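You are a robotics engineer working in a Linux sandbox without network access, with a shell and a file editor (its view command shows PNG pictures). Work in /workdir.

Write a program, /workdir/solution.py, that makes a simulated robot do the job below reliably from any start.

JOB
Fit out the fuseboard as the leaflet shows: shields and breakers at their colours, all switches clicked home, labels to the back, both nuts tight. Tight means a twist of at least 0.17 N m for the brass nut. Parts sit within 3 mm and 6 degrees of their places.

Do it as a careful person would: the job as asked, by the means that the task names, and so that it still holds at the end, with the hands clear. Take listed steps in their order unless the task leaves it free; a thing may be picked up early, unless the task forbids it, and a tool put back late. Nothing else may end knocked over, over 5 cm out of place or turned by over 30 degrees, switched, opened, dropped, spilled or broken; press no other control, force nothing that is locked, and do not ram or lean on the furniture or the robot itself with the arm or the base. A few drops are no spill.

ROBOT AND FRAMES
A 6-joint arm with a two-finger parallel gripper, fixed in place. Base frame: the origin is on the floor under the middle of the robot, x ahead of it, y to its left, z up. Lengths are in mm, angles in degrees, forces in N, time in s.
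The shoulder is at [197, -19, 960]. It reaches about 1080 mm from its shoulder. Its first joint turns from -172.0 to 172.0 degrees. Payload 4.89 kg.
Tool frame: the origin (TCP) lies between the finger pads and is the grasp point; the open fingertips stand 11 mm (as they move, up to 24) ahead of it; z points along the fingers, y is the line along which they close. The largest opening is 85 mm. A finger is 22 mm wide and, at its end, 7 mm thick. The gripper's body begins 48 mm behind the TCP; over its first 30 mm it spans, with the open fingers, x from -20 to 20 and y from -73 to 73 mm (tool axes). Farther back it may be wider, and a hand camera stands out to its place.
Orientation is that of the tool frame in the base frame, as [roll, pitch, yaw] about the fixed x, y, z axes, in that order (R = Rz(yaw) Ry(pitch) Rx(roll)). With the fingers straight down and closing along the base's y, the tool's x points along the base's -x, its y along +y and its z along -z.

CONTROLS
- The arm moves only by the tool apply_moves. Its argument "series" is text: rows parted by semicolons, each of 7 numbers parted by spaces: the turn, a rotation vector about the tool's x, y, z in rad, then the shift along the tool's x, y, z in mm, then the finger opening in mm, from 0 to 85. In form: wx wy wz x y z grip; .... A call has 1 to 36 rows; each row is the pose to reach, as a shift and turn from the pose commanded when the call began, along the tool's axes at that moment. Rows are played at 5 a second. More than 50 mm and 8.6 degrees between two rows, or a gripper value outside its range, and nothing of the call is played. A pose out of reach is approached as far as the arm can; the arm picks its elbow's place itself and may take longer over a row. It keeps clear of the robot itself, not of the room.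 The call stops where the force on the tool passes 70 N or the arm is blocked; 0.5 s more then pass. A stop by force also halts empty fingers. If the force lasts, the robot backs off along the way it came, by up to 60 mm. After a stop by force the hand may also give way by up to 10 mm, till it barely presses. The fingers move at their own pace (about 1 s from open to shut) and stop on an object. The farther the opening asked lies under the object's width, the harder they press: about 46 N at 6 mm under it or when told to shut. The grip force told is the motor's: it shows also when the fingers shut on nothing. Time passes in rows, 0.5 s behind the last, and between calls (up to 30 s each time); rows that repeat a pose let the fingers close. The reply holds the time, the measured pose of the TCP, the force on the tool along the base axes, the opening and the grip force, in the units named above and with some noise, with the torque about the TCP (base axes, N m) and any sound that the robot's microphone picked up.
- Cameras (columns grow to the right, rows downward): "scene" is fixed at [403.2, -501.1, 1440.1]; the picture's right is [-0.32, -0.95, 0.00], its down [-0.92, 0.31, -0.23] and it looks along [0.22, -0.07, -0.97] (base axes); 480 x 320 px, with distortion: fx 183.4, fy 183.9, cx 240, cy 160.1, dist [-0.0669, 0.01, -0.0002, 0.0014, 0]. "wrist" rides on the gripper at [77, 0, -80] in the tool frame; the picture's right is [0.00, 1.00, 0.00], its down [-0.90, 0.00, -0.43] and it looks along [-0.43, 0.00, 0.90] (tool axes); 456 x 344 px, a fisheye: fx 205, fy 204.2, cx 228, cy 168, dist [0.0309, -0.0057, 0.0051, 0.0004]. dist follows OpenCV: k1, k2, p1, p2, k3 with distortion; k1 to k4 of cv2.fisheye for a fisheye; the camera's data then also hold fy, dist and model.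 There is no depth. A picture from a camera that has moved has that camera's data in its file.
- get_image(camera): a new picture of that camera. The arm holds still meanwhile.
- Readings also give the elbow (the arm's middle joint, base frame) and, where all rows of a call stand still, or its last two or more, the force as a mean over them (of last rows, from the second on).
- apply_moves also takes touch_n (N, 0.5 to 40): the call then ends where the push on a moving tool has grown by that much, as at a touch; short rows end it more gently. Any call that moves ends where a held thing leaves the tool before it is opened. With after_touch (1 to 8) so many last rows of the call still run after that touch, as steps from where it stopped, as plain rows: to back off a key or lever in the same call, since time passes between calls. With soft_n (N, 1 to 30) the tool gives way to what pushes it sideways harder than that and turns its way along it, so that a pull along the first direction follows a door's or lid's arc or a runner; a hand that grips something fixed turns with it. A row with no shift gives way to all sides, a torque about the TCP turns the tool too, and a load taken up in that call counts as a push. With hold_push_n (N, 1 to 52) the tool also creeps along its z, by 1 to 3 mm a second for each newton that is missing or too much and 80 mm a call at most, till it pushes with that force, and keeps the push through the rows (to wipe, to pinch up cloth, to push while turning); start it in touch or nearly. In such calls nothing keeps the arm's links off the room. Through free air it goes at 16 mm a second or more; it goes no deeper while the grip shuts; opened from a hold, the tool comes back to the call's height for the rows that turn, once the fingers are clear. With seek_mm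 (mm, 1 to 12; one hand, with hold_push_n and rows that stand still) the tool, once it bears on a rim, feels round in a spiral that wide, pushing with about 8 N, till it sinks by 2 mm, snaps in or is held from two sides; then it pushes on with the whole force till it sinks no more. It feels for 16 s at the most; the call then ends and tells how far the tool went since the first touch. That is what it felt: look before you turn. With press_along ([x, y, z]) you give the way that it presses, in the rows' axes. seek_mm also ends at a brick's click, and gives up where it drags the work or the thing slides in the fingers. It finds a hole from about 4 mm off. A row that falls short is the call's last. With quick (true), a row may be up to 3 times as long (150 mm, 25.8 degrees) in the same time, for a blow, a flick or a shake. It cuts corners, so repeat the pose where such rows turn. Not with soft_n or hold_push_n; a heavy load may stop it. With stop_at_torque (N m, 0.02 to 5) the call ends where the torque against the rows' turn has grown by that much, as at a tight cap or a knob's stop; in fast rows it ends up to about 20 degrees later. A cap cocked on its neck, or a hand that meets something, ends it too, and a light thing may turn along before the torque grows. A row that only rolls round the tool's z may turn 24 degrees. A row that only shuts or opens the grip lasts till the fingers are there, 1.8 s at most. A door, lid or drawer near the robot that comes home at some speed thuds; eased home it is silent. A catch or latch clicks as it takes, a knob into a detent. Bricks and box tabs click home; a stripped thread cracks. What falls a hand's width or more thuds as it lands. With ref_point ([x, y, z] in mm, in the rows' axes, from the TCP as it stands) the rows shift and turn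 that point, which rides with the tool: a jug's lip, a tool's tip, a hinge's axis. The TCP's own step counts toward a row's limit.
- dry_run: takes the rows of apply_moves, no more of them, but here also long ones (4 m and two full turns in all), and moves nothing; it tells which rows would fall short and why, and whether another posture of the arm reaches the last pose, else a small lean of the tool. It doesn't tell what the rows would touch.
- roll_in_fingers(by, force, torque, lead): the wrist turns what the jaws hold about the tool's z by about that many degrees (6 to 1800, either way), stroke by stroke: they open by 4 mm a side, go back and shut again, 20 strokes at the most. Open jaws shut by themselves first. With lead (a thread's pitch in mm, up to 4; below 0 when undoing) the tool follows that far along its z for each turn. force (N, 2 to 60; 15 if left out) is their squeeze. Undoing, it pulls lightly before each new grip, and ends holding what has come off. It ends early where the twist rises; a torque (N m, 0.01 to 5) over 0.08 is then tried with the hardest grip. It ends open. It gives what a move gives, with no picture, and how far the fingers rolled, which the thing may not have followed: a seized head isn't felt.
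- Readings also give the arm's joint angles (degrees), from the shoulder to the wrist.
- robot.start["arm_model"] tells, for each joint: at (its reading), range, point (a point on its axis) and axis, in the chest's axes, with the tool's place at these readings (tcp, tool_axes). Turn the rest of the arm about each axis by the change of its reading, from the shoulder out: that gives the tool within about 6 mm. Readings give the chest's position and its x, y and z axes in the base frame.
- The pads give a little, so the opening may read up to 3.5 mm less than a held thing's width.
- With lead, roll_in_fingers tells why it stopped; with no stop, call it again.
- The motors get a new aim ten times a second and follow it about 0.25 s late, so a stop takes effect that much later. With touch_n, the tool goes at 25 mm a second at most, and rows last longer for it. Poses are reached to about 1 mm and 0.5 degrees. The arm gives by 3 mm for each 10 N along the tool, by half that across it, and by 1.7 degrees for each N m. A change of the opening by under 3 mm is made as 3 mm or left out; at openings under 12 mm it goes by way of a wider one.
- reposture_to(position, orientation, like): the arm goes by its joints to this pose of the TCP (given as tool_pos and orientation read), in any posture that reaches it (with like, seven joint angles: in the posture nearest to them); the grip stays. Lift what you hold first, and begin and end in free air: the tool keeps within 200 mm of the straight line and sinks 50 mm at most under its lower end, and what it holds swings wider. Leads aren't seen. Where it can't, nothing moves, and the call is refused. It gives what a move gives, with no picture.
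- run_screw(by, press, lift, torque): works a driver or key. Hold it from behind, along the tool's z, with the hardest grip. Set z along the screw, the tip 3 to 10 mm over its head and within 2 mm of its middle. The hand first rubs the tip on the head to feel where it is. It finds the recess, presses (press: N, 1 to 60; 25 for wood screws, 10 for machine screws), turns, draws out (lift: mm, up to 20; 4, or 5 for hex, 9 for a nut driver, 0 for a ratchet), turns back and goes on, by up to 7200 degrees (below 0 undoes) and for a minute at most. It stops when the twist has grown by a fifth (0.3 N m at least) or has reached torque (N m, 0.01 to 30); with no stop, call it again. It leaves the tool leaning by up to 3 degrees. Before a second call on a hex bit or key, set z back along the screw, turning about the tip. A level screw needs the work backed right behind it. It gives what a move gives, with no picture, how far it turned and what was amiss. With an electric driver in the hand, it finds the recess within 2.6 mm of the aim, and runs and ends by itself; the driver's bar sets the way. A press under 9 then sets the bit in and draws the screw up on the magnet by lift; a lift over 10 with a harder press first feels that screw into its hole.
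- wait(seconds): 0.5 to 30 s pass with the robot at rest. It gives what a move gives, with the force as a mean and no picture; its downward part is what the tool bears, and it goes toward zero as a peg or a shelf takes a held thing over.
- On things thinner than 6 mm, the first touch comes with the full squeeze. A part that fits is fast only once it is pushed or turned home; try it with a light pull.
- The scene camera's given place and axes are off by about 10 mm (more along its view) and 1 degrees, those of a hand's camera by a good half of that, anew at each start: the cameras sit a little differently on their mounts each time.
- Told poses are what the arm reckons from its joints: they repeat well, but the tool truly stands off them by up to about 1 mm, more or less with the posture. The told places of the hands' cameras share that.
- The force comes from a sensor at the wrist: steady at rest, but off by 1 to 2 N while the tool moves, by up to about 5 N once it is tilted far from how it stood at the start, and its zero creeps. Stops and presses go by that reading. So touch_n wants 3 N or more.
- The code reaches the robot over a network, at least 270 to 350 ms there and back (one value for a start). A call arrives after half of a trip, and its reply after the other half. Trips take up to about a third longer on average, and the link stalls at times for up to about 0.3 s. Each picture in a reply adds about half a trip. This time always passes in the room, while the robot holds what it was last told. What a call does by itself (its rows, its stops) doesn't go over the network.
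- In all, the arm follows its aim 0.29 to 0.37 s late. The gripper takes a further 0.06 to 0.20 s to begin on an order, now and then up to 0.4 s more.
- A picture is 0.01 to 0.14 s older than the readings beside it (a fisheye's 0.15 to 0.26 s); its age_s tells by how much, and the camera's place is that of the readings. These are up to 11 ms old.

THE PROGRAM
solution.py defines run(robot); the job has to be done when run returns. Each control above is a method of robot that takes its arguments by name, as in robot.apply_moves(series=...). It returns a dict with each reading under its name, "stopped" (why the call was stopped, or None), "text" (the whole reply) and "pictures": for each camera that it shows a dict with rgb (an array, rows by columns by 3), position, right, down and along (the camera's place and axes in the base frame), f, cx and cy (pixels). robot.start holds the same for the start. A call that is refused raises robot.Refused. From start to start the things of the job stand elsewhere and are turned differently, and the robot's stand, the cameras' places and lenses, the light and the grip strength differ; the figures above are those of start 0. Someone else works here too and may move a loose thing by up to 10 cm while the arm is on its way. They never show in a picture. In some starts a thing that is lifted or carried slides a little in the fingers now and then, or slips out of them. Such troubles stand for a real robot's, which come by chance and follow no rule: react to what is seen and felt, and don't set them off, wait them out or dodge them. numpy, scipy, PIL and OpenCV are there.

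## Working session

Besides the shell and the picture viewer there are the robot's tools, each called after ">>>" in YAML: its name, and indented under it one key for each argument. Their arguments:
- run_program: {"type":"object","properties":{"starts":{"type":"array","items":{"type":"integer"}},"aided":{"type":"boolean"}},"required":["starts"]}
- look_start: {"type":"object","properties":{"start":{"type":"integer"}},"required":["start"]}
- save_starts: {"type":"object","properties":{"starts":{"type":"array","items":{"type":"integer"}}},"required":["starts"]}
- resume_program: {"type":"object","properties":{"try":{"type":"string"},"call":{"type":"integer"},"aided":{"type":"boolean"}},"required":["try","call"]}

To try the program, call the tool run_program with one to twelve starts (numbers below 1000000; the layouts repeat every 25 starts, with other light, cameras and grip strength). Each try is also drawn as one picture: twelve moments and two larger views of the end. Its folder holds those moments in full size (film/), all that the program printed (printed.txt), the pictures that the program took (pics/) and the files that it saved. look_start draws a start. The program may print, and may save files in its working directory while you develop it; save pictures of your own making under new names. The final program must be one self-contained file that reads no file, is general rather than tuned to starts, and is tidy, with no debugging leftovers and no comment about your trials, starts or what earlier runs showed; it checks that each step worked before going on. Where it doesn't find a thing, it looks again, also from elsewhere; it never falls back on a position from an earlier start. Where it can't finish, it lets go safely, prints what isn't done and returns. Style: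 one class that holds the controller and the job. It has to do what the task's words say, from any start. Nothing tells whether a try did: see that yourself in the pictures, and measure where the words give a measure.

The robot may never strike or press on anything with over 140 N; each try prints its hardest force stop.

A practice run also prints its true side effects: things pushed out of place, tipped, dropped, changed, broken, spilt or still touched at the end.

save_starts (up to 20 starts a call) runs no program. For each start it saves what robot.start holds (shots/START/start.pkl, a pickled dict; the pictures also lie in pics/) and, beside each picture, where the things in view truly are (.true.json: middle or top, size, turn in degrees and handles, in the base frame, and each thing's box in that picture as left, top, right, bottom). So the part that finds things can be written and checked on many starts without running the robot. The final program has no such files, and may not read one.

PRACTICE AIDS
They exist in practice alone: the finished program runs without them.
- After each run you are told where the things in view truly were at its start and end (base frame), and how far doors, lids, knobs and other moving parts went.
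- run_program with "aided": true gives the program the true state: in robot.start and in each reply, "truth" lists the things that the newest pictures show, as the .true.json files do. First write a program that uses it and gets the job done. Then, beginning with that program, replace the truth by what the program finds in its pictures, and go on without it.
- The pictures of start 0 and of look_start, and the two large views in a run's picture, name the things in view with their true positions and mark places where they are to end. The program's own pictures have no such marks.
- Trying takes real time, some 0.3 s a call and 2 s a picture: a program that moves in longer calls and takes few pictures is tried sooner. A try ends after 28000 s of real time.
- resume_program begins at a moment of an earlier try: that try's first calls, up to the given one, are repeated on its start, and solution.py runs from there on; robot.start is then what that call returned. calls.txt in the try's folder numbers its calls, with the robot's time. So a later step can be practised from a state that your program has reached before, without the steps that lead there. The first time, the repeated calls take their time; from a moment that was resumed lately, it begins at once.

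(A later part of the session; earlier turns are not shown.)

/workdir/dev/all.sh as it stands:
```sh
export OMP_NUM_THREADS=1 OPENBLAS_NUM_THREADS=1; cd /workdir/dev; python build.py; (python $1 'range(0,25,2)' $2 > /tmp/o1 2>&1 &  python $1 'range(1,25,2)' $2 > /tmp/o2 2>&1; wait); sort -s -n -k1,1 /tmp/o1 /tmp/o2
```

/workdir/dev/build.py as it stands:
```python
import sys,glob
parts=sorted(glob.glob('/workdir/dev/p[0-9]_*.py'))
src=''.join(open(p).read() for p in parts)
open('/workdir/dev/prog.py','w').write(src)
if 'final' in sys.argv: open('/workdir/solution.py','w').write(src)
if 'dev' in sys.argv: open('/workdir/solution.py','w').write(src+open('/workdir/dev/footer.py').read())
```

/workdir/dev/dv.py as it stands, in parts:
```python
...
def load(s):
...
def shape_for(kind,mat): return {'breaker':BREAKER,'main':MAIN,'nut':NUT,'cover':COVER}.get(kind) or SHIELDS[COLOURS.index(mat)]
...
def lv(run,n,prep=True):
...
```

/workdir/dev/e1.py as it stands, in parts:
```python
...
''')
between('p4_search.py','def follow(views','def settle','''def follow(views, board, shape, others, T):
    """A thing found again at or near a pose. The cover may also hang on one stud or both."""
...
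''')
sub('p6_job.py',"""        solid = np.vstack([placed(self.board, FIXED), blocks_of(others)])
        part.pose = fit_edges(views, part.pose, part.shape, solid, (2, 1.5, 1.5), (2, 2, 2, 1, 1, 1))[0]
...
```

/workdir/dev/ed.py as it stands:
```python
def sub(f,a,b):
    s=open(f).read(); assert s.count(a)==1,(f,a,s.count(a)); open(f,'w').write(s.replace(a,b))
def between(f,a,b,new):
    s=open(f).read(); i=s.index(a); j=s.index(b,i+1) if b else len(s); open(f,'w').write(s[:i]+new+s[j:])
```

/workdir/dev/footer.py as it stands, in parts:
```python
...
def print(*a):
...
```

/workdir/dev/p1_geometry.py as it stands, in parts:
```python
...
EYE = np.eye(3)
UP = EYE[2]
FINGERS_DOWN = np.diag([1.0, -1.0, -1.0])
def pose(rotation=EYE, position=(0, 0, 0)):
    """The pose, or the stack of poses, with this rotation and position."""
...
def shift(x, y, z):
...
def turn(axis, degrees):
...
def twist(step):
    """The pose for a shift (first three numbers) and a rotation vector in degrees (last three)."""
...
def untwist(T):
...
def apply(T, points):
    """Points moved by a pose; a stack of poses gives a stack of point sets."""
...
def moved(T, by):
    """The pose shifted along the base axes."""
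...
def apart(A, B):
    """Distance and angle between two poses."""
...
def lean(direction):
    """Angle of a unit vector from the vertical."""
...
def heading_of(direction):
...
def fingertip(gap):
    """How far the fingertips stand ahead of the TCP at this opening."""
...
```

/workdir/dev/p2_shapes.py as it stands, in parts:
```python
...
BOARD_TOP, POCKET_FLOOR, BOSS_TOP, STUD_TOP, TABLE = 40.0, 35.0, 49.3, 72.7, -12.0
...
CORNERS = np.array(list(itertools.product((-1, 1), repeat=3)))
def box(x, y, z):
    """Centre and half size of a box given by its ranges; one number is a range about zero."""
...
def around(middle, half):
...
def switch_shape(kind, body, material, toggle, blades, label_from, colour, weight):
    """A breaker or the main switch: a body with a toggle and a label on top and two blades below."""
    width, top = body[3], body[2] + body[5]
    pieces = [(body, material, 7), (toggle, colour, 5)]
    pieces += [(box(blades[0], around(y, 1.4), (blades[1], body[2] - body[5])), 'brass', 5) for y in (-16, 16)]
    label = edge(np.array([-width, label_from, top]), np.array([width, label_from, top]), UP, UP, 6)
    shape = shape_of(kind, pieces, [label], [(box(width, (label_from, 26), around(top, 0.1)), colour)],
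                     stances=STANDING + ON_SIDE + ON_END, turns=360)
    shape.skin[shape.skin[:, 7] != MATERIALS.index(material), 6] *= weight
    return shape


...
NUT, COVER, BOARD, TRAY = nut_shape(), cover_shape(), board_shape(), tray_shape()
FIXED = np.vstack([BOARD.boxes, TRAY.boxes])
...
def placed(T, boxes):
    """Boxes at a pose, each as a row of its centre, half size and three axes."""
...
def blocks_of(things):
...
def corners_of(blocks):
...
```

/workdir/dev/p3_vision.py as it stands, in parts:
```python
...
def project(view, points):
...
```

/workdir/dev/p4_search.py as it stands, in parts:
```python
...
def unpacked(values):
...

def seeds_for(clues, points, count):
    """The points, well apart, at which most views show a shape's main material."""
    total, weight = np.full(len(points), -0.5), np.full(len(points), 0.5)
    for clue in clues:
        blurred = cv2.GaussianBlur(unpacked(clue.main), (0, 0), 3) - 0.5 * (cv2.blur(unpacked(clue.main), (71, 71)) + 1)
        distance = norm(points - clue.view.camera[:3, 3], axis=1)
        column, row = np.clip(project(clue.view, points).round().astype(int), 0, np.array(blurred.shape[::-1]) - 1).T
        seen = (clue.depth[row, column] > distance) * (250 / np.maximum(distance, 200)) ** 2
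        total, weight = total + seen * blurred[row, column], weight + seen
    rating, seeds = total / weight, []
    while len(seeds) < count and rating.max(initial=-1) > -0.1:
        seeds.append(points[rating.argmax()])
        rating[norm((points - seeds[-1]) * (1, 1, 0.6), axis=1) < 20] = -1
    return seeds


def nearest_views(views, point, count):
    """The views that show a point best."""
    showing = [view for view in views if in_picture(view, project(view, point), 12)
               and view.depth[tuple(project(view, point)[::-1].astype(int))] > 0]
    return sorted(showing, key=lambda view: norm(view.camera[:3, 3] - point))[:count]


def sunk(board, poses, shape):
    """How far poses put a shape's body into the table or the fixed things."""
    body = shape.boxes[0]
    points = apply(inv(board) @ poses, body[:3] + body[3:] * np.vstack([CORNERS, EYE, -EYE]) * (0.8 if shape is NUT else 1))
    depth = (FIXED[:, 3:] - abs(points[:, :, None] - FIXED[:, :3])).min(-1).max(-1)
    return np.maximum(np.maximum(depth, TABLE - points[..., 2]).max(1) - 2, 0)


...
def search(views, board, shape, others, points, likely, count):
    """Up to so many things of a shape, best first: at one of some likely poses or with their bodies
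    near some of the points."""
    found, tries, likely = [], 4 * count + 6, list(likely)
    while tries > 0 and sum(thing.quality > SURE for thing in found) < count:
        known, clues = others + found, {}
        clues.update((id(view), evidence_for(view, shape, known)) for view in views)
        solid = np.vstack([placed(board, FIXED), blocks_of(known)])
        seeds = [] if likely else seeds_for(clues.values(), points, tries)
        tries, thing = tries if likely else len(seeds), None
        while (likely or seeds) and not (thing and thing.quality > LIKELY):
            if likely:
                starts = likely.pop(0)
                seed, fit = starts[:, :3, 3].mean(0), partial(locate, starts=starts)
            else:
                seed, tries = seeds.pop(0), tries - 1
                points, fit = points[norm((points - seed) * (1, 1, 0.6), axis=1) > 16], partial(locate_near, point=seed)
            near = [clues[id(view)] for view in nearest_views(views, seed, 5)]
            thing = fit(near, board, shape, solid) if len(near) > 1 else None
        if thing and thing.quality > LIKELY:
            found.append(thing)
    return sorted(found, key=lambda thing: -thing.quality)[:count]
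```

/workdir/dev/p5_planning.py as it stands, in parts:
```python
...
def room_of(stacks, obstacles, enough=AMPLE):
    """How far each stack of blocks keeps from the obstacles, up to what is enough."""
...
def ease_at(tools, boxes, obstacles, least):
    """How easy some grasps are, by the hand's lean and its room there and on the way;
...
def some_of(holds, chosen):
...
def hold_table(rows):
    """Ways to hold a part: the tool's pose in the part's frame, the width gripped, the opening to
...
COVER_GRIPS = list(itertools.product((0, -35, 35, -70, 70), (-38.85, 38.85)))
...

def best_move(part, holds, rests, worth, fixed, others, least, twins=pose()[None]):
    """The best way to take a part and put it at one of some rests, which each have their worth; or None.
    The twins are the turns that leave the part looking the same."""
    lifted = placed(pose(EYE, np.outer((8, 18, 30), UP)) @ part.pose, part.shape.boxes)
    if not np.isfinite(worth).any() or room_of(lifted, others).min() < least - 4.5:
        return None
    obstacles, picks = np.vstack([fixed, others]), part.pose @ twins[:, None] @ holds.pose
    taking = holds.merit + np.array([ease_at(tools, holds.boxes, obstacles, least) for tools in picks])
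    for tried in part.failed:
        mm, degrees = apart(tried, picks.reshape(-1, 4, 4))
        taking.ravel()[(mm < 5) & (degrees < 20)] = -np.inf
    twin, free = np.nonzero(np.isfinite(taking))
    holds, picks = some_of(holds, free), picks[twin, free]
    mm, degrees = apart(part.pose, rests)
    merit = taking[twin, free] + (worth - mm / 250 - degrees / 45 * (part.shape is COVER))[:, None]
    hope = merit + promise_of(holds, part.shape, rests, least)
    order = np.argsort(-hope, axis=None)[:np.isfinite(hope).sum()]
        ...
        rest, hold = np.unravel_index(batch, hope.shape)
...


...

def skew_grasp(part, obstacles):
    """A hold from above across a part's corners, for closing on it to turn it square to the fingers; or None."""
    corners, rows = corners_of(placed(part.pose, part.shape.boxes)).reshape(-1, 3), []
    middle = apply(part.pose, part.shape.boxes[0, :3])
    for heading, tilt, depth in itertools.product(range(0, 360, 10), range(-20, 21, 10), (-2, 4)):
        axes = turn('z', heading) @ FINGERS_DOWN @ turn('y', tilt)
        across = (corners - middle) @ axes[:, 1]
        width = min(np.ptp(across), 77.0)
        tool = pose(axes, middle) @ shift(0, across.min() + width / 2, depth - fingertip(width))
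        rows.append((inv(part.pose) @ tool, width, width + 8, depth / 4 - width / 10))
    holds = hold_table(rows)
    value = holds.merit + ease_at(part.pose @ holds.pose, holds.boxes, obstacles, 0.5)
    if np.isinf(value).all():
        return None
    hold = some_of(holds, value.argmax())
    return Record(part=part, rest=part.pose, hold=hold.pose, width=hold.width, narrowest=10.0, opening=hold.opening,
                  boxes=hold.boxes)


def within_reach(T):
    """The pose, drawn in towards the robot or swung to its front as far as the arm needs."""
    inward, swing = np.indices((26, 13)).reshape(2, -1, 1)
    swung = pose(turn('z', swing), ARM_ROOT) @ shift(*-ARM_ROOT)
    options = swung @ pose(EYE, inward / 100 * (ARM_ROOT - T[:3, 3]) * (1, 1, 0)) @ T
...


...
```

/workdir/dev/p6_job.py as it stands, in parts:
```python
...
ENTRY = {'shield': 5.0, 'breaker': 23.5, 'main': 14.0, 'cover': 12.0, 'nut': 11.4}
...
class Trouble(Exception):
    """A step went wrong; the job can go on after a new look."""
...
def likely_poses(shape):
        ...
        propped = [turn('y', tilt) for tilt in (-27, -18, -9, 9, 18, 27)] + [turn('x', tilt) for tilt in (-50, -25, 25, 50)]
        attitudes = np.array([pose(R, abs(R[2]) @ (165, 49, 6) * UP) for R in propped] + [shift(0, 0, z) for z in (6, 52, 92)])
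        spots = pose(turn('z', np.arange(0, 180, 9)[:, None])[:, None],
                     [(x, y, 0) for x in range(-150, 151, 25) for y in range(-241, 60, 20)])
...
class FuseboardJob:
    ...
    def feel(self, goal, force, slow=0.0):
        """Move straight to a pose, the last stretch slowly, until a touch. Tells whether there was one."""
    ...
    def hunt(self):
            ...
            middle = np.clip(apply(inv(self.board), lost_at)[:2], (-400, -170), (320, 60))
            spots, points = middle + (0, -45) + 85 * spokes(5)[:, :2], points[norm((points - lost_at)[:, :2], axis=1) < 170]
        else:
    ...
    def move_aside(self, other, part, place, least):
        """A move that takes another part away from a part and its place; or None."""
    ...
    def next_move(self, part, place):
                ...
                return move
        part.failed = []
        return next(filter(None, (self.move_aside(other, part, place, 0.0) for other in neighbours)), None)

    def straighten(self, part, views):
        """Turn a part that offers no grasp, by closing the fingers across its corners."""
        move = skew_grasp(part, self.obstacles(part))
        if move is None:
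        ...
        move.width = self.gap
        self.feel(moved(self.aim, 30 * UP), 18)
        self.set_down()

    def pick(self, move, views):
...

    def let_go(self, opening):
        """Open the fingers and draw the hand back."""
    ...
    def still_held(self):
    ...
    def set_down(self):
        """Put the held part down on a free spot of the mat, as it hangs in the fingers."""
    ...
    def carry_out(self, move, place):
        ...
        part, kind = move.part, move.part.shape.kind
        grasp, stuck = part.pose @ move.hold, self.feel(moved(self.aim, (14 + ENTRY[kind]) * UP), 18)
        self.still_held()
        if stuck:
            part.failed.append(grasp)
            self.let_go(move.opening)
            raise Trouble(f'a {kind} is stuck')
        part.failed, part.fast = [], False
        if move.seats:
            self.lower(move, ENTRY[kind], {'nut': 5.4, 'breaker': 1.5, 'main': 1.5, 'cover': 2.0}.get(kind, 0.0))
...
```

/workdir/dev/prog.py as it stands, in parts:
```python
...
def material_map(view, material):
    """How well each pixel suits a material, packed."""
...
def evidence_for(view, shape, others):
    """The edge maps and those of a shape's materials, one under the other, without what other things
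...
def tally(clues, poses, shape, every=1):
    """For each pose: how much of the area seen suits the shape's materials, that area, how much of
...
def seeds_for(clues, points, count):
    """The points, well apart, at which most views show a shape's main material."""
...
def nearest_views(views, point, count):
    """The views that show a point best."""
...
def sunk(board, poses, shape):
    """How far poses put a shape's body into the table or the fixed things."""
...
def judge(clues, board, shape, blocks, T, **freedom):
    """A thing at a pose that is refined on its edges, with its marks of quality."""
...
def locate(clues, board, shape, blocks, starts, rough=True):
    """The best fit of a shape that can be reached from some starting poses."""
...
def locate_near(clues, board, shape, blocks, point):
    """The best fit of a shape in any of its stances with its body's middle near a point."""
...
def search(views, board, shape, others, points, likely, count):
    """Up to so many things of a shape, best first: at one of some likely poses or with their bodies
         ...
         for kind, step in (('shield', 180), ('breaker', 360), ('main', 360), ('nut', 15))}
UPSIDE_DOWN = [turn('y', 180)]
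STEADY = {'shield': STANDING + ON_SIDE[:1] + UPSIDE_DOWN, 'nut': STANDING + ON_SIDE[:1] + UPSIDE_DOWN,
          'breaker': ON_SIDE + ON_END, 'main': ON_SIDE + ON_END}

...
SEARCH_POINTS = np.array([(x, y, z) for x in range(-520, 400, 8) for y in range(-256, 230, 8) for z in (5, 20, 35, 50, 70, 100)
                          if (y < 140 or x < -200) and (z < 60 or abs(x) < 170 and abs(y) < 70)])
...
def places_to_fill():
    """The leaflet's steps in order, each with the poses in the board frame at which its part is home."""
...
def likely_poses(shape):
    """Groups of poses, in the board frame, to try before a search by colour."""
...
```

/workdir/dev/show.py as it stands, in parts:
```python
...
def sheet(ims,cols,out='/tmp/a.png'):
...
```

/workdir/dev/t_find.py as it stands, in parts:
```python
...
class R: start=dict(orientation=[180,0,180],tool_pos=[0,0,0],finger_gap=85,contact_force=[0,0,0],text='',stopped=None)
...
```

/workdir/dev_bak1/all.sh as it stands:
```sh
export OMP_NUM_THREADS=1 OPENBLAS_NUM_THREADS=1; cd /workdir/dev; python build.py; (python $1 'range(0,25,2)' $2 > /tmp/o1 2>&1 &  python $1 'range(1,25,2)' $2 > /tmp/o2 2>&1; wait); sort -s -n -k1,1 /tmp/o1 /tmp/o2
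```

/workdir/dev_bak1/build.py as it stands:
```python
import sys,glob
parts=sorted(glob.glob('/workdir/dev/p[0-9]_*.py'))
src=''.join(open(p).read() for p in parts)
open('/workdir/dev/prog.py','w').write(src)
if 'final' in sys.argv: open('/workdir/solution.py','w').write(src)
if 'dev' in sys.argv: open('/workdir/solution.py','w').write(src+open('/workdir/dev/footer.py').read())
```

```bash
cd /workdir/dev; cat > t_cases.py <<'E'
from dv import *
import glob
from collections import Counter
FULL=Counter((p.shape.kind,p.shape.material) for p in places_to_fill())
cases=[]
for d in sorted(glob.glob('../runs/0[12][0-9]_*')+glob.glob('../runs/03*')):
    run=d.split('/')[-1]; group=[]
    if int(run[:3])<17 or run[:3] in('022','023'): continue
    def flush():
        global group
        g=group; group=[]
        if not g or g[0][0]<12: return
        while g:
            k=5 if len(g)%19 else 19
            cases.append((run,[n for n,_ in g[:k]],list(g[0][1].elements()))); g=g[k:]
    for f in sorted(glob.glob(d+'/v*.pkl')):
        v=Record(**pickle.load(open(f,'rb'))); n=int(f[-7:-4])
        if v.board is None: continue
        miss=FULL-Counter((k,m) for k,m,T in v.things); z=apply(inv(v.board),v.told[:3,3])[2]
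        if miss and min(abs(z-220),abs(z-290))<6 and lean(-v.tool[:3,2])<3: group.append((n,miss))
        else: flush()
    flush()
pickle.dump(cases,open('../data/hunts.pkl','wb')); print(len(cases),Counter((len(c[1]),c[2][0][0]) for c in cases))
E
python t_cases.py; cat > t_hunt.py <<'E'
from dv import *
import sys,re
np.set_printoptions(precision=0,suppress=True)
cases=pickle.load(open('../data/hunts.pkl','rb'))
def truths(vs,shape,others):
    key={'main':'main','breaker':'breaker','nut':'brass nut','cover':'cover frame'}.get(shape.kind) or shape.material+' shield'
    return [t for v in vs for t in v.truth or [] if key in t['name'] and all(o.shape is not shape or norm(o.pose[:3,3]-t['centre'])>12 for o in others)]
def setup(i):
    run,ns,miss=cases[i]; vs=[lv(run,n) for n in ns]; B=vs[0].board; pts=apply(B,SEARCH_POINTS)
    if len(vs)==5:
        c=np.mean([v.told[:3,3] for v in vs],0)+B[:3,:3]@(0,45,0); pts=pts[norm((pts-c)[:,:2],axis=1)<NEARBY]
    return vs,B,pts,shape_for(*miss[0]),vs[0].parts
NEARBY=globals().get('NEARBY',170)
if __name__=='__main__':
  par=list(eval(sys.argv[1]))[0]; sel=[i for i,c in enumerate(cases) if re.search(sys.argv[2],c[2][0][0]+str(len(c[1])))]
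  for i in sel[par::2]:
    vs,B,pts,shape,others=setup(i); t0=time.time()
    r=search(vs,B,shape,others,pts,[B@p for p in likely_poses(shape)],1); tr=truths(vs,shape,others)
    t=min(tr,key=lambda t:norm(r[0].pose[:3,3]-t['centre']) if r else 0) if tr else None
    print(i,cases[i][0],cases[i][1][0],len(vs),shape.kind,'%.0fs'%(time.time()-t0),t and (apply(inv(B),t['centre']),t.get('tilt')),
          'MISS' if not r else 'q%.2f e%.0f t%.0f'%(r[0].quality,norm(r[0].pose[:3,3]-t['centre']) if t else -1,lean(r[0].pose[:3,2])),flush=True)
E
time bash all.sh t_hunt.py . | sed 's/array//'
```

```text
125 Counter({(19, 'breaker'): 33, (5, 'shield'): 27, (5, 'breaker'): 27, (5, 'main'): 9, (19, 'main'): 7, (5, 'nut'): 4, (3, 'breaker'): 3, (1, 'shield'): 3, (5, 'cover'): 3, (3, 'main'): 2, (19, 'cover'): 2, (3, 'shield'): 1, (1, 'breaker'): 1, (19, 'shield'): 1, (3, 'cover'): 1, (3, 'nut'): 1})
0 017_start1 45 5 shield 0s (([-289., -169.,    7.]), 0) MISS
1 017_start1 50 3 shield 0s (([-289., -168.,    7.]), 0) q0.99 e1 t5
2 017_start1 98 5 breaker 3s (([ 281., -476., -739.]), 90) MISS
3 017_start1 103 3 breaker 2s (([ 281., -476., -739.]), 90) MISS
4 017_start1 108 5 breaker 3s (([ 281., -476., -739.]), 90) MISS
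5 017_start1 113 19 breaker 5s (([ 281., -476., -739.]), 90) MISS
6 017_start1 134 5 breaker 3s (([ 281., -476., -739.]), 90) MISS
7 017_start1 141 5 breaker 3s (([ 281., -476., -739.]), 90) MISS
8 017_start1 146 19 breaker 5s (([ 281., -476., -739.]), 90) MISS
9 017_start1 165 19 breaker 5s (([ 281., -476., -739.]), 90) MISS
10 017_start1 186 5 breaker 3s (([ 281., -476., -739.]), 90) MISS
11 017_start1 191 19 breaker 5s (([ 281., -476., -739.]), 90) MISS
12 017_start1 210 19 breaker 5s (([ 281., -476., -739.]), 90) MISS
13 017_start17 66 3 breaker 2s (([ 163., -154.,   26.]), 90) MISS
14 017_start17 72 1 breaker 0s (([ 163., -154.,   26.]), 90) MISS
15 017_start17 75 19 breaker 3s (([ 163., -153.,   26.]), 90) q0.87 e2 t91
16 017_start17 96 5 breaker 3s (([ 163., -153.,   26.]), 90) q0.87 e3 t91
17 017_start17 101 19 breaker 2s (([ 163., -153.,   26.]), 90) q0.88 e2 t91
18 017_start17 120 19 breaker 2s (([ 163., -153.,   26.]), 90) q0.89 e2 t91
19 017_start17 141 5 breaker 2s (([ 163., -153.,   26.]), 90) q0.89 e3 t91
20 017_start17 148 5 breaker 2s (([ 163., -153.,   26.]), 90) q0.86 e2 t91
21 017_start17 155 5 breaker 3s (([ 163., -153.,   26.]), 90) q0.87 e3 t91
22 017_start17 162 5 breaker 3s (([ 163., -153.,   26.]), 90) q0.87 e2 t90
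23 017_start17 169 5 breaker 2s (([ 163., -153.,   26.]), 90) q0.89 e2 t91
24 017_start3 55 5 shield 0s (([-352.,  -55.,    7.]), 0) q0.95 e0 t2
25 017_start6 159 5 nut 1s (([144.,  38.,  72.]), 0) q0.86 e1 t7
26 020_start11 44 5 shield 0s (([-38.,  -1.,  42.]), 0) MISS
27 020_start11 49 19 shield 1s (([-38.,  -1.,  42.]), 0) q0.68 e0 t1
28 020_start12 59 5 shield 0s (([-268.,  -18.,    7.]), 0) q1.00 e1 t1
29 020_start12 135 5 main 3s (([-340.,  -86.,   19.]), 90) MISS
30 020_start12 140 3 main 1s (([-339.,  -85.,   19.]), 90) q0.79 e1 t90
31 020_start14 121 5 breaker 3s (([ 149., -154.,   24.]), 90) MISS
32 020_start14 126 3 breaker 1s (([ 149., -155.,   24.]), 90) q0.87 e2 t92
33 020_start18 12 5 shield 0s (([-378.,  -89.,    7.]), 0) q0.87 e1 t1
34 020_start18 17 5 shield 0s (([-378.,  -89.,    7.]), 0) MISS
35 020_start18 22 5 shield 0s (([-378.,  -89.,    7.]), 0) MISS
36 020_start18 27 1 shield 0s (([-378.,  -89.,    7.]), 0) MISS
37 020_start26 133 5 main 3s (([-425.,  -23.,    8.]), 90) MISS
38 020_start26 138 3 main 0s (([-425.,  -23.,    8.]), 90) q0.86 e0 t90
39 020_start26 157 3 cover 4s (([ -39., -129.,   54.]), 22) q0.83 e1 t22
40 020_start26 162 5 breaker 3s (([-68.,   0.,  60.]), 0) MISS
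41 020_start26 167 19 breaker 4s (([-68.,   0.,  60.]), 0) MISS
42 020_start26 186 19 breaker 5s (([-68.,   0.,  60.]), 0) MISS
43 020_start26 205 19 breaker 4s (([-68.,   0.,  60.]), 0) MISS
44 020_start26 224 19 breaker 4s (([-68.,   0.,  60.]), 0) MISS
45 020_start26 243 19 breaker 4s (([-68.,   0.,  60.]), 0) MISS
46 020_start26 262 19 breaker 4s (([-68.,   0.,  60.]), 0) MISS
47 020_start26 281 19 breaker 5s (([-68.,   0.,  60.]), 0) MISS
48 020_start26 300 19 breaker 4s (([-68.,   0.,  60.]), 0) MISS
49 020_start26 319 19 breaker 4s (([-68.,   0.,  60.]), 0) MISS
50 020_start26 338 19 breaker 4s (([-68.,   0.,  60.]), 0) MISS
51 020_start26 357 19 breaker 4s (([-68.,   0.,  60.]), 0) MISS
52 020_start26 376 19 breaker 4s (([-68.,   0.,  60.]), 0) MISS
53 020_start9 65 5 shield 0s (([-257., -105.,    7.]), 0) q0.87 e1 t2
54 020_start9 155 5 nut 1s (([-271.,   -7.,   10.]), 0) q0.94 e1 t6
55 020_start9 160 3 nut 0s (([-270.,   -7.,   10.]), 0) q0.92 e1 t8
56 021_start13 51 5 shield 0s (([-271., -123.,   13.]), 90) q0.95 e1 t89
57 021_start13 62 5 shield 0s (([-280., -137.,   13.]), 90) q1.01 e1 t88
58 021_start13 73 5 shield 0s (([-316., -183.,    7.]), 0) q1.01 e1 t1
59 021_start13 84 5 shield 0s (([-127., -124.,   19.]), 180) q0.96 e2 t3
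60 021_start13 95 5 shield 0s (([-38., -43.,  53.]), 167) q0.82 e1 t13
61 025_start13 57 5 shield 0s (([-124.,  -39.,   47.]), 0) q0.87 e1 t0
62 025_start13 74 5 shield 0s (([-162., -130.,   19.]), 0) q0.93 e1 t5
63 025_start13 120 5 breaker 2s (([192., -69.,  27.]), 50) q0.84 e1 t50
64 025_start13 161 5 main 1s (([-250.,   38.,   26.]), 90) q0.81 e2 t91
65 025_start15 41 5 shield 0s (([-258., -134.,    7.]), 0) q1.00 e2 t1
66 025_start15 65 5 shield 0s (([-91., -43.,  52.]), 11) q0.84 e1 t10
67 025_start15 97 5 breaker 1s (([271., -22.,  59.]), 0) q0.83 e1 t2
68 025_start15 126 5 breaker 2s (([ 298., -135.,   38.]), 90) q0.85 e2 t90
69 025_start15 163 5 main 1s (([-398.,   63.,   15.]), 78) q0.82 e1 t78
70 025_start15 178 5 main 3s (([-207.,  -35.,   26.]), 90) MISS
71 025_start15 183 19 main 4s (([-207.,  -35.,   26.]), 90) MISS
72 025_start15 202 19 main 4s (([-207.,  -35.,   26.]), 90) MISS
73 025_start15 221 19 main 4s (([-207.,  -35.,   26.]), 90) q0.71 e1 t91
74 025_start15 263 5 cover 6s (([  0., -12.,  74.]), 36) MISS
75 025_start15 268 19 cover 9s (([  0., -12.,  74.]), 36) q0.67 e46 t31
76 025_start15 289 5 cover 6s (([  0., -12.,  74.]), 36) MISS
77 025_start15 294 19 cover 8s (([  0., -12.,  74.]), 36) q0.60 e7 t49
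78 025_start16 28 5 shield 0s (([-458.,  -88.,   -4.]), 0) q0.95 e1 t2
79 025_start16 88 5 breaker 2s (([118., 117.,  30.]), 126) MISS
80 025_start16 93 19 breaker 5s (([118., 117.,  30.]), 126) MISS
81 025_start16 112 19 breaker 3s (([118., 117.,  30.]), 126) q0.77 e1 t127
82 025_start16 175 5 breaker 2s (([ -30., -176.,   22.]), 117) MISS
83 025_start16 180 19 breaker 3s (([ -30., -176.,   22.]), 117) q0.81 e1 t116
84 025_start16 205 5 breaker 1s (([ -28., -177.,   22.]), 117) q0.85 e1 t118
85 025_start16 234 5 main 1s (([-342.,  -67.,   19.]), 90) q0.75 e1 t90
86 025_start16 249 5 main 1s (([-283., -105.,   19.]), 90) q0.84 e1 t90
87 025_start16 285 5 nut 2s (([-142.,  112.,   -1.]), 180) q0.67 e2 t178
88 025_start19 86 5 breaker 1s (([124.,  96.,  12.]), 90) q0.73 e1 t91
89 025_start19 121 5 breaker 1s (([186.,  -4.,  26.]), 90) q0.76 e2 t91
90 025_start19 163 5 cover 4s (([  -1., -154.,    6.]), 0) q0.95 e3 t2
91 025_start19 186 5 nut 2s (([-176.,  113.,   -1.]), 180) q0.71 e1 t177
92 025_start20 12 5 shield 0s (([-384.,  -58.,    6.]), 21) q0.96 e1 t21
93 025_start20 17 5 shield 0s (([-384.,  -58.,    6.]), 21) MISS
94 025_start20 22 5 shield 1s (([-384.,  -58.,    6.]), 21) MISS
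95 025_start20 27 1 shield 0s (([-384.,  -58.,    6.]), 21) MISS
96 025_start20 31 5 shield 0s (([-192.,  -54.,   13.]), 90) q0.82 e1 t86
97 025_start20 85 5 shield 0s (([-278., -149.,    7.]), 0) q0.99 e1 t1
98 025_start20 123 5 breaker 2s (([279., -82.,  12.]), 90) q0.86 e1 t90
99 025_start20 150 5 breaker 3s (([221.,  49.,  31.]), 167) MISS
100 025_start20 155 19 breaker 5s (([221.,  49.,  31.]), 167) MISS
101 025_start20 174 19 breaker 5s (([221.,  49.,  31.]), 167) MISS
102 025_start20 193 19 breaker 5s (([221.,  49.,  31.]), 167) MISS
103 025_start20 212 19 breaker 5s (([221.,  49.,  31.]), 167) MISS
104 025_start21 12 5 shield 0s (([-392.,  -75.,    5.]), 17) q0.96 e1 t16
105 025_start21 17 5 shield 0s (([-392.,  -75.,    5.]), 17) MISS
106 025_start21 22 5 shield 1s (([-392.,  -75.,    5.]), 17) MISS
107 025_start21 27 1 shield 0s (([-392.,  -75.,    5.]), 17) MISS
108 025_start21 125 5 main 2s (([-154.,  126.,   27.]), 159) MISS
109 025_start21 130 19 main 3s (([-154.,  126.,   27.]), 159) MISS
110 025_start21 149 19 main 4s (([-154.,  126.,   27.]), 159) MISS
111 025_start21 168 19 main 3s (([-154.,  126.,   27.]), 159) MISS
112 025_start21 187 19 main 4s (([-154.,  126.,   27.]), 159) MISS
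113 025_start22 104 5 breaker 1s (([ 87., -32.,  57.]), 72) q0.82 e3 t72
114 025_start22 125 5 breaker 1s (([ 53., -48.,  59.]), 100) q0.74 e3 t98
115 025_start22 146 5 main 1s (([-277.,   29.,   32.]), 78) q0.75 e3 t77
116 025_start24 35 5 shield 0s (([-223.,  -72.,    7.]), 0) q1.01 e1 t1
117 025_start24 79 5 breaker 2s (([-56.,   5.,  75.]), 90) MISS
118 025_start24 84 19 breaker 4s (([-56.,   5.,  75.]), 90) MISS
119 025_start24 103 19 breaker 4s (([-56.,   5.,  75.]), 90) q0.62 e1 t90
120 025_start24 148 5 breaker 3s (([228., -76.,  30.]), 143) MISS
121 025_start24 153 19 breaker 4s (([228., -76.,  30.]), 143) MISS
122 025_start24 172 19 breaker 5s (([228., -76.,  30.]), 143) MISS
123 025_start24 191 19 breaker 4s (([228., -76.,  30.]), 143) MISS
124 025_start24 210 19 breaker 4s (([228., -76.,  30.]), 143) MISS
real	2m39.686s
user	5m4.015s
sys	0m0.763s
```

```bash
cd /workdir/dev; python - <<'E'
import pickle
c=pickle.load(open('../data/hunts.pkl','rb'))
bad=set(range(2,13))|set(range(40,53))|set(range(33,37))|set(range(92,96))|set(range(104,108))|{13,14,17,18,19,20,21,22,23,1,30,32,38,55,102,103,111,112,123,124}
pickle.dump([x for i,x in enumerate(c) if i not in bad],open('../data/hunts.pkl','wb'))
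print([(j,i) for j,i in enumerate([i for i in range(len(c)) if i not in bad]) if i in (0,26,29,31,37,70,71,79,80,82,99,100,108,109,117,118,120,121)])
E
sed -i 's/stances=STANDING + ON_SIDE + ON_END, turns=360/stances=STANDING + ON_SIDE + ON_END + UPSIDE_DOWN, turns=360/; s/^ON_END = .*/&\nUPSIDE_DOWN = [turn('"'y'"', 180)]/' p2_shapes.py; sed -i '/^UPSIDE_DOWN = /d' p5_planning.py
cat > t_miss.py <<'E'
from t_hunt import *
par=list(eval(sys.argv[1]))[0]
for i in eval(sys.argv[2])[par::2]:
    vs,B,pts,shape,others=setup(i); t=truths(vs,shape,others)[0]; P=np.array(t['centre'])
    clues={id(v):evidence_for(v,shape,others) for v in vs}; seeds=seeds_for(clues.values(),pts,10)
    d=np.array([norm(s-P) for s in seeds]); near=[clues[id(v)] for v in nearest_views(vs,P,5)]; solid=np.vstack([placed(B,FIXED),blocks_of(others)])
    r=locate_near(near,B,shape,solid,P); su,a,e,l=tally(near,r.pose[None],shape)[:,0]
    print(i,shape.kind,'out %.0f'%norm(pts-P,axis=1).min(),'seeds',d[:6],len(d),'nv',len(near),'q%.2f e%.0f t%.0f/%d col%.2f edge%.2f sh%.2f'%(r.quality,norm(r.pose[:3,3]-P),lean(r.pose[:3,2]),t['tilt'],su/a,2*e/l,r.share),flush=True)
E
```

```text
[(0, 0), (5, 26), (8, 29), (9, 31), (10, 37), (28, 70), (29, 71), (37, 79), (38, 80), (40, 82), (53, 99), (54, 100), (56, 108), (57, 109), (63, 117), (64, 118), (66, 120), (67, 121)]
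```

```bash
cd /workdir/dev; bash all.sh t_miss.py '[0,5,8,9,10,28,29,37,38,40,53,54,56,57,63,64,66,67]'
```

```text
0 shield out 80 seeds [277.] 1 nv 2 q0.98 e1 t2/0 col0.96 edge1.11 sh0.96
5 shield out 8 seeds [110.] 1 nv 5 q0.42 e1 t0/0 col-0.36 edge0.87 sh0.77
8 main out 77 seeds [390. 267. 270. 279. 296. 313.] 10 nv 1 q0.78 e2 t89/90 col0.59 edge0.92 sh0.93
9 breaker out 6 seeds [119.  75.  38.  62.  29.  41.] 10 nv 2 q0.75 e2 t91/90 col0.56 edge0.87 sh0.86
10 main out 153 seeds [373. 335. 300. 282. 352. 425.] 10 nv 2 q0.73 e1 t90/90 col0.41 edge0.90 sh0.92
28 main out 7 seeds [179. 165. 169. 152. 142. 157.] 10 nv 4 q0.71 e1 t91/90 col0.37 edge0.95 sh0.83
29 main out 7 seeds [162. 157. 176. 157. 175. 172.] 10 nv 5 q0.73 e1 t91/90 col0.45 edge0.96 sh0.79
37 breaker out 25 seeds [211. 247. 216. 234. 206. 297.] 10 nv 4 q0.47 e20 t156/126 col0.54 edge0.33 sh0.57
38 breaker out 7 seeds [206. 209. 295. 176. 215. 457.] 10 nv 5 q0.51 e16 t114/126 col0.56 edge0.39 sh0.58
40 breaker out 28 seeds [141. 161. 123.  85.  98. 104.] 10 nv 1 q0.79 e3 t115/117 col0.69 edge0.94 sh0.86
53 breaker out 5 seeds [ 24. 254.  29.  15.  26.  32.] 10 nv 4 q0.86 e1 t168/167 col0.73 edge1.03 sh0.84
54 breaker out 5 seeds [ 15.  36.  15.  23. 103.  26.] 10 nv 5 q0.87 e1 t168/167 col0.78 edge1.00 sh0.85
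56 main out 46 seeds [273. 138. 123.  67. 155.  56.] 10 nv 4 q0.34 e12 t150/159 col0.38 edge0.36 sh0.47
57 main out 7 seeds [ 23.  21.  24.   9.  70. 366.] 10 nv 5 q0.78 e2 t159/159 col0.64 edge0.89 sh0.83
63 breaker out 6 seeds [ 94. 117.  84.  59.  92.  65.] 10 nv 5 q0.58 e1 t91/90 col0.09 edge0.91 sh0.74
64 breaker out 6 seeds [248.  27. 244. 235. 396. 149.] 10 nv 5 q0.60 e1 t89/90 col0.20 edge0.88 sh0.73
66 breaker out 42 seeds [176. 169. 200. 153. 194. 279.] 10 nv 2 q0.22 e21 t94/143 col0.03 edge0.27 sh0.38
67 breaker out 7 seeds [ 64.  38. 117.  89.   7. 406.] 10 nv 5 q0.71 e1 t144/143 col0.48 edge0.83 sh0.82
```

```bash
cd /workdir/dev; cat > t_tmp.py <<'E'
from ed import *
sub('p2_shapes.py',"UPSIDE_DOWN = [turn('y', 180)]\n","UPSIDE_DOWN = [turn('y', 180)]\nPROPPED = [turn(axis, degrees) for axis in 'xy' for degrees in (-135, -45, 45, 135)]\n")
sub('p2_shapes.py',"ON_END + UPSIDE_DOWN, turns","ON_END + UPSIDE_DOWN + PROPPED, turns")
f='p4_search.py'
sub(f,'''def seeds_for(clues, points, count):
    """The points, well apart, at which most views show a shape's main material."""
    total, weight = np.full(len(points), -0.5), np.full(len(points), 0.5)
    for clue in clues:
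        blurred = cv2.GaussianBlur(unpacked(clue.main), (0, 0), 3) - 0.5 * (cv2.blur(unpacked(clue.main), (71, 71)) + 1)
''','''import os
PAR=eval(os.environ.get('PAR','(3,0.5,71,0.8,-0.1)'))
def seeds_for(clues, shape, points, count):
    """The points, well apart, at which most views show a shape's main material."""
    total, weight = np.full(len(points), -0.5), np.full(len(points), 0.5)
    for clue in clues:
        blurred = cv2.GaussianBlur(unpacked(clue.main), (0, 0), PAR[0]) - PAR[1] * (cv2.blur(unpacked(clue.main), (PAR[2], PAR[2])) + 1)
''')
sub(f,"rating.max(initial=-1) > -0.1:","rating.max(initial=-9) > PAR[4]:")
sub(f,"axis=1) < 20] = -1","axis=1) < max(20, PAR[3] * min(norm(shape.boxes[0, 3:]), 40))] = -9")
sub(f,"seeds_for(clues.values(), points, tries)","seeds_for(clues.values(), shape, points, tries)")
E
python t_tmp.py; sed -i 's/seeds_for(clues.values(),pts/seeds_for(clues.values(),shape,pts/' t_miss.py; cat > t_seed.py <<'E'
from t_hunt import *
par=list(eval(sys.argv[1]))[0]
sel=[i for i,c in enumerate(cases) if c[2][0][0] in('main','breaker')]
PS=eval(sys.argv[2])
for i in sel[par::2]:
    vs,B,pts,shape,others=setup(i); t=truths(vs,shape,others)[0]; P=np.array(t['centre'])
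    if norm(pts-P,axis=1).min()>15: continue
    clues={id(v):evidence_for(v,shape,others) for v in vs}; o=[]
    for p in PS:
        prog.PAR=p; d=np.array([norm(s-P) for s in seeds_for(clues.values(),shape,pts,25)])
        k=np.flatnonzero(d<34); o.append('%2d:%2.0f'%(k[0],d[k[0]]) if len(k) else ' --- ')
    if any(x[:2]!=' 0' for x in o): print(i,shape.kind[:4],len(vs),*o,flush=True)
E
bash all.sh t_seed.py '[(3,.5,71,.5,-.1),(3,.5,71,.8,-.3),(8,.5,71,.8,-.5),(8,.8,101,.8,-.7),(8,1,101,.8,-.9),(12,1,121,.8,-.9)]'
```

```text
1 brea 19  1:26  1:26  0: 8  0: 8  0: 8  0: 8
2 brea 5  5:25  3:25  0:12  1:12  2:12  0: 7
9 brea 5  4:29 10:20  0:22  3:11  4: 8  1:29
21 brea 5  3:15  2:15  1:13  1:13  1:13  1: 8
22 main 5  2:30  1:30  1:25  0:25  0:25  1:25
25 brea 5  1:20  1:20  0:10  0:14  0:14  0:13
28 main 5 14:14  7:14  5:26  3:24  3:24  1:24
29 main 19 13:24  7:24  3:24  1:24  1:24  1:24
30 main 19 11:25  4:25  3:24  2:24  1:24  1:24
31 main 19  8:27  4:27  3:24  1:24  1:24  1:24
38 brea 19  6:29  5:29  0:12  0:27  0:27  1:12
39 brea 19  4:12  4:12  0:12  0:12  0:12  0:12
41 brea 19  2:26  2:26  0: 8  0:19  0:19  0:19
43 main 5  1:31  1:31  1:22  0:22  0:22  0:22
46 brea 5  2:19  1:19  1:12  0:19  0:18  0:18
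61 main 5  0:30  0:30  1:20  1:20  1:20  1:12
63 brea 5 15:32 12:32  3:28  7:28 12:28 12:28
64 brea 19  1:27  1:27  0:27  0:28  1:28  2:28
65 brea 19  0:21  0:21  1:21  1:21  2:21  4:26
67 brea 19  4: 7  4: 7  0:13  1:32  3:32  1:32
68 brea 19  6:23  3:23  6:13  2:23  2:23  1:23
```

```bash
cd /workdir/dev; cat > t_tmp.py <<'E'
from ed import *
f='p4_search.py'
between(f,'import os\nPAR','def nearest_views','''def seeds_for(clues, shape, points, count):
    """The points, well apart, at which most views show a patch of a shape's main material."""
    total, weight, half = np.full(len(points), -0.5), np.full(len(points), 0.5), shape.boxes[0, 3:]
    for clue in clues:
        patches = (cv2.GaussianBlur(unpacked(clue.main), (0, 0), 0.8 * half.min() - 2.5)
                   - 0.6 * (cv2.blur(unpacked(clue.main), (int(8 * half.min()),) * 2) + 1))
        distance = norm(points - clue.view.camera[:3, 3], axis=1)
        column, row = np.clip(project(clue.view, points).round().astype(int), 0, np.array(patches.shape[::-1]) - 1).T
        seen = (clue.depth[row, column] > distance) * (250 / np.maximum(distance, 200)) ** 2
        total, weight = total + seen * patches[row, column], weight + seen
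    rating, seeds = total / weight, []
    while len(seeds) < count and rating.max(initial=-1) > -0.4:
        seeds.append(points[rating.argmax()])
        rating[norm((points - seeds[-1]) * (1, 1, 0.6), axis=1) < 12 + 1.2 * half.min()] = -1
    return seeds


''')
sub(f,'''    body = shape.boxes[0]
    points = apply(inv(board) @ poses, body[:3] + body[3:] * np.vstack([CORNERS, EYE, -EYE]) * (0.8 if shape is NUT else 1))
''','''    body = shape.boxes[:2 if shape is COVER else 1, None]
    outline = body[..., :3] + body[..., 3:] * np.vstack([CORNERS, EYE, -EYE]) * (0.8 if shape is NUT else 1)
    points = apply(inv(board) @ poses, outline.reshape(-1, 3))
''')
sub(f,"4 * count + 6","4 * count + 10")
f='p6_job.py'
sub(f,'''        attitudes = np.array([pose(R, abs(R[2]) @ (165, 49, 6) * UP) for R in propped] + [shift(0, 0, z) for z in (6, 52, 92)])
''','''        attitudes = [pose(R, (z + abs(R[2]) @ (165, 49, 6)) * UP) for R in propped for z in (0, BOARD_TOP)]
        attitudes = np.array(attitudes + [shift(0, 0, z) for z in (6, 52, 92)])
''')
sub(f,"axis=1) < 170]","axis=1) < 230]")
sub(f,'''        part.failed = []
        return next(filter(None, (self.move_aside(other, part, place, 0.0) for other in neighbours)), None)
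''','''        crowding = [other for other in neighbours if room_of(blocks_of([other])[None], blocks_of([part]), 40.0) < 40]
        return next(filter(None, (self.move_aside(other, part, place, 0.0) for other in crowding)), None)
''')
sub(f,'''        """Turn a part that offers no grasp, by closing the fingers across its corners."""
''','''        """Take a part that offers no proper grasp across its corners, and lay it down anew."""
''')
sub(f,'''        self.feel(moved(self.aim, 30 * UP), 18)
        self.set_down()
''','''        self.lift(50)
        self.set_down()
''')
sub(f,'''    def let_go(self, opening):''','''    def lift(self, height):
        """Raise the held part, or let go of it if it is caught on something."""
        move, grasp = self.held, self.aim
        caught = self.feel(moved(grasp, height * UP), 18)
        self.still_held()
        if caught:
            move.part.failed.append(grasp)
            self.let_go(move.opening)
            raise Trouble(f'a {move.part.shape.kind} is caught')
        move.part.failed, move.part.fast = [], False

    def let_go(self, opening):''')
sub(f,'''        grasp, stuck = part.pose @ move.hold, self.feel(moved(self.aim, (14 + ENTRY[kind]) * UP), 18)
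        self.still_held()
        if stuck:
            part.failed.append(grasp)
            self.let_go(move.opening)
            raise Trouble(f'a {kind} is stuck')
        part.failed, part.fast = [], False
''','''        self.lift(14 + ENTRY[kind])
''')
f='p5_planning.py'
sub(f,'''def best_move(part,''','''def untried(part, tools):
    """Zero for each grasp unlike those that have failed on a part, else minus infinity."""
    value = np.zeros(len(tools))
    for tried in part.failed:
        mm, degrees = apart(tried, tools)
        value[(mm < 5) & (degrees < 20)] = -np.inf
    return value


def best_move(part,''')
sub(f,'''    taking = holds.merit + np.array([ease_at(tools, holds.boxes, obstacles, least) for tools in picks])
    for tried in part.failed:
        mm, degrees = apart(tried, picks.reshape(-1, 4, 4))
        taking.ravel()[(mm < 5) & (degrees < 20)] = -np.inf
''','''    taking = holds.merit + [ease_at(tools, holds.boxes, obstacles, least) + untried(part, tools) for tools in picks]
''')
between(f,'def skew_grasp(','def within_reach','''def skew_grasp(part, obstacles):
    """A hold from above across the corners of a part, or of a bar of the cover; or None."""
    bars, rows = [box(around(x, 15), around(y, 10.15), 6)[None] for x, y in COVER_GRIPS], []
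    for boxes in bars if part.shape is COVER else [part.shape.boxes]:
        corners, middle = corners_of(placed(part.pose, boxes)).reshape(-1, 3), apply(part.pose, boxes[0, :3])
        headings = heading_of(part.pose[:3, 0]) + np.arange(0, 360, 180 if part.shape is COVER else 10)
        for heading, tilt, depth in itertools.product(headings, range(-20, 21, 10), (-2, 4, 8)):
            axes = turn('z', heading) @ FINGERS_DOWN @ turn('x' if part.shape is COVER else 'y', tilt)
            across = (corners - middle) @ axes[:, 1]
            width = min(np.ptp(across), 77.0)
            tool = pose(axes, middle) @ shift(0, across.min() + width / 2, depth - fingertip(width))
            rows.append((inv(part.pose) @ tool, width, width + 8, depth - width / 10))
    holds = hold_table(rows)
    tools = part.pose @ holds.pose
    value = holds.merit + ease_at(tools, holds.boxes, obstacles, 0.5) + untried(part, tools)
    if np.isinf(value).all():
        return None
    hold = some_of(holds, value.argmax())
    return Record(part=part, rest=part.pose, hold=hold.pose, width=hold.width, narrowest=8.0, opening=hold.opening,
                  boxes=hold.boxes)


''')
sub('t_hunt.py',"NEARBY=globals().get('NEARBY',170)","NEARBY=230")
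E
python t_tmp.py; time bash all.sh t_hunt.py . | sed 's/array//' > /tmp/h.txt; awk '/MISS/ || $(NF-1) !~ /^e[0-3]$/ || /cover/' /tmp/h.txt; cat t_find.py
```

```text
5 020_start11 44 5 shield 2s (([-38.,  -1.,  42.]), 0) MISS
8 020_start12 135 5 main 2s (([-340.,  -86.,   19.]), 90) MISS
10 020_start26 133 5 main 2s (([-425.,  -23.,    8.]), 90) MISS
11 020_start26 157 3 cover 10s (([ -39., -129.,   54.]), 22) q0.70 e1 t22
30 025_start15 202 19 main 6s (([-207.,  -35.,   26.]), 90) MISS
31 025_start15 221 19 main 6s (([-207.,  -35.,   26.]), 90) MISS
32 025_start15 263 5 cover 11s (([  0., -12.,  74.]), 36) MISS
33 025_start15 268 19 cover 14s (([  0., -12.,  74.]), 36) MISS
34 025_start15 289 5 cover 11s (([  0., -12.,  74.]), 36) MISS
35 025_start15 294 19 cover 14s (([  0., -12.,  74.]), 36) q0.72 e2 t39
40 025_start16 175 5 breaker 3s (([ -30., -176.,   22.]), 117) MISS
48 025_start19 163 5 cover 9s (([  -1., -154.,    6.]), 0) q0.89 e3 t2
56 025_start21 125 5 main 2s (([-154.,  126.,   27.]), 159) MISS
63 025_start24 79 5 breaker 4s (([-56.,   5.,  75.]), 90) MISS
64 025_start24 84 19 breaker 6s (([-56.,   5.,  75.]), 90) MISS
66 025_start24 148 5 breaker 4s (([228., -76.,  30.]), 143) MISS
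from dv import *
import sys
class R: start=dict(orientation=[180,0,180],tool_pos=[0,0,0],finger_gap=85,contact_force=[0,0,0],text='',stopped=None)
for s in eval(sys.argv[1]):
    B,V,tr=load(s); t0=time.time(); g=None; views=[]
    for n,v in V.items():
        if n.startswith('sur') or n in('cal0','cal4'): prepare(v,B,g); g=v.grey; views.append(v)
    j=FuseboardJob(R); j.board=B; j.take_stock(views,apply(B,SEARCH_POINTS)); line=[]
    for nm,sh,cnt in [('cover',COVER,1),('breaker',BREAKER,6),('main',MAIN,1)]+[(c+' shield',SHIELDS[i],1) for i,c in enumerate(COLOURS)]+[('nut',NUT,2)]:
        f=[p for p in j.loose if p.shape is sh]; T=[t for t in tr if nm in t['name']]; o=[]
        for r in f:
            t=min(T,key=lambda t:norm(r.pose[:3,3]-t['centre'])); e=norm(r.pose[:3,3]-t['centre']); a=abs(lean(r.pose[:3,2])-t['tilt'])
            if 'shield' in nm: a=min(a,abs(180-lean(r.pose[:3,2])-t['tilt']))
            if e>4 or a>12 or r.quality<.68: o.append('q%.0f!%.0f/%.0f'%(100*r.quality,e,a))
        if len(f)<cnt: o.append('MISSING %d'%(cnt-len(f)))
        if o: line.append(nm+':'+' '.join(o))
    print(s,'%.0fs'%(time.time()-t0),' | '.join(line),flush=True)
real	1m46.128s
user	3m14.940s
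sys	0m0.583s
```

```bash
cd /workdir/dev; cat > t_tmp.py <<'E'
from t_hunt import *
def d(B,T): return untwist(inv(B)@T)
for i in (30,31):
    vs,B,pts,shape,others=setup(i); t=truths(vs,shape,others)[0]; P=np.array(t['centre'])
    clues={id(v):evidence_for(v,shape,others) for v in vs}; solid=np.vstack([placed(B,FIXED),blocks_of(others)])
    for s in seeds_for(clues.values(),shape,pts,14):
        if norm(s-P)<50:
            near=[clues[id(v)] for v in nearest_views(vs,s,5)]; r=locate_near(near,B,shape,solid,s); r2=locate_near(near,B,shape,solid,P)
            print(i,apply(inv(B),s),'q%.2f m%.0f'%(r.quality,r.merit),d(B,r.pose),'| q%.2f m%.0f'%(r2.quality,r2.merit))
for i in (32,33,34,11,48):
    vs,B,pts,shape,others=setup(i)
    clues={id(v):evidence_for(v,shape,others) for v in vs}; solid=np.vstack([placed(B,FIXED),blocks_of(others)])
    st=B@likely_poses(shape)[0]; near=[clues[id(v)] for v in nearest_views(vs,st[:,:3,3].mean(0),5)]
    r=locate(near,B,shape,solid,st); o=[r]
    if 30<i<40: o.append(judge(near,B,shape,solid,B@twist([0,-12.5,73.5,36.5,0,0])))
    for r in o:
        su,a,e,l=tally(near,r.pose[None],shape)[:,0]
        print(i,len(near),d(B,r.pose),'q%.2f m%.0f col%.2f a%.0f edge%.2f sh%.2f sunk%.1f'%(r.quality,r.merit,su/a,a,2*e/l,r.share,sunk(B,r.pose[None],shape)[0]))
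    if i==33:
        from show import sheet
        sheet([np.hstack([c.view.rgb[::-1,::-1,::-1],cv2.cvtColor(material_map(c.view,'brown')[::-1,::-1],cv2.COLOR_GRAY2BGR)])[60:] for c in near[:3]],1,'/tmp/z.png')
E
python t_tmp.py
```

```text
30 [-208.  -40.   50.] q0.53 m7438 [-206.  -33.   28.   98.   -3.   -2.] | q0.73 m12602
31 [-208.  -40.   50.] q0.22 m-4149 [-209.  -37.   42.  112.    7.  -14.] | q0.65 m8245
32 3 [ 123. -248.  122.    2.  -26.   19.] q0.51 m151 col0.46 a163 edge0.74 sh0.70 sunk0.0
32 3 [  0. -13.  73.  38.  -0.   0.] q0.72 m25850 col0.46 a35000 edge0.94 sh0.77 sunk0.0
33 5 [-6.  4. 27. 31. -1.  0.] q0.35 m3854 col0.52 a11462 edge0.84 sh0.72 sunk10.2
33 5 [  1. -13.  73.  38.  -0.   0.] q0.63 m25491 col0.16 a55029 edge0.94 sh0.80 sunk0.0
34 3 [-3.  1. 21. 23. -1.  0.] q0.27 m676 col0.68 a2395 edge0.70 sh0.41 sunk9.1
34 3 [  0. -12.  73.  38.  -0.   0.] q0.70 m24329 col0.45 a35269 edge0.90 sh0.77 sunk0.0
11 3 [ -38. -130.   53.   19.  -15.   76.] q0.70 m31537 col0.57 a41946 edge1.07 sh0.87 sunk4.0
48 4 [   0. -154.    4.    2.    0.   -1.] q0.89 m31165 col0.95 a25718 edge1.03 sh0.89 sunk2.0
```

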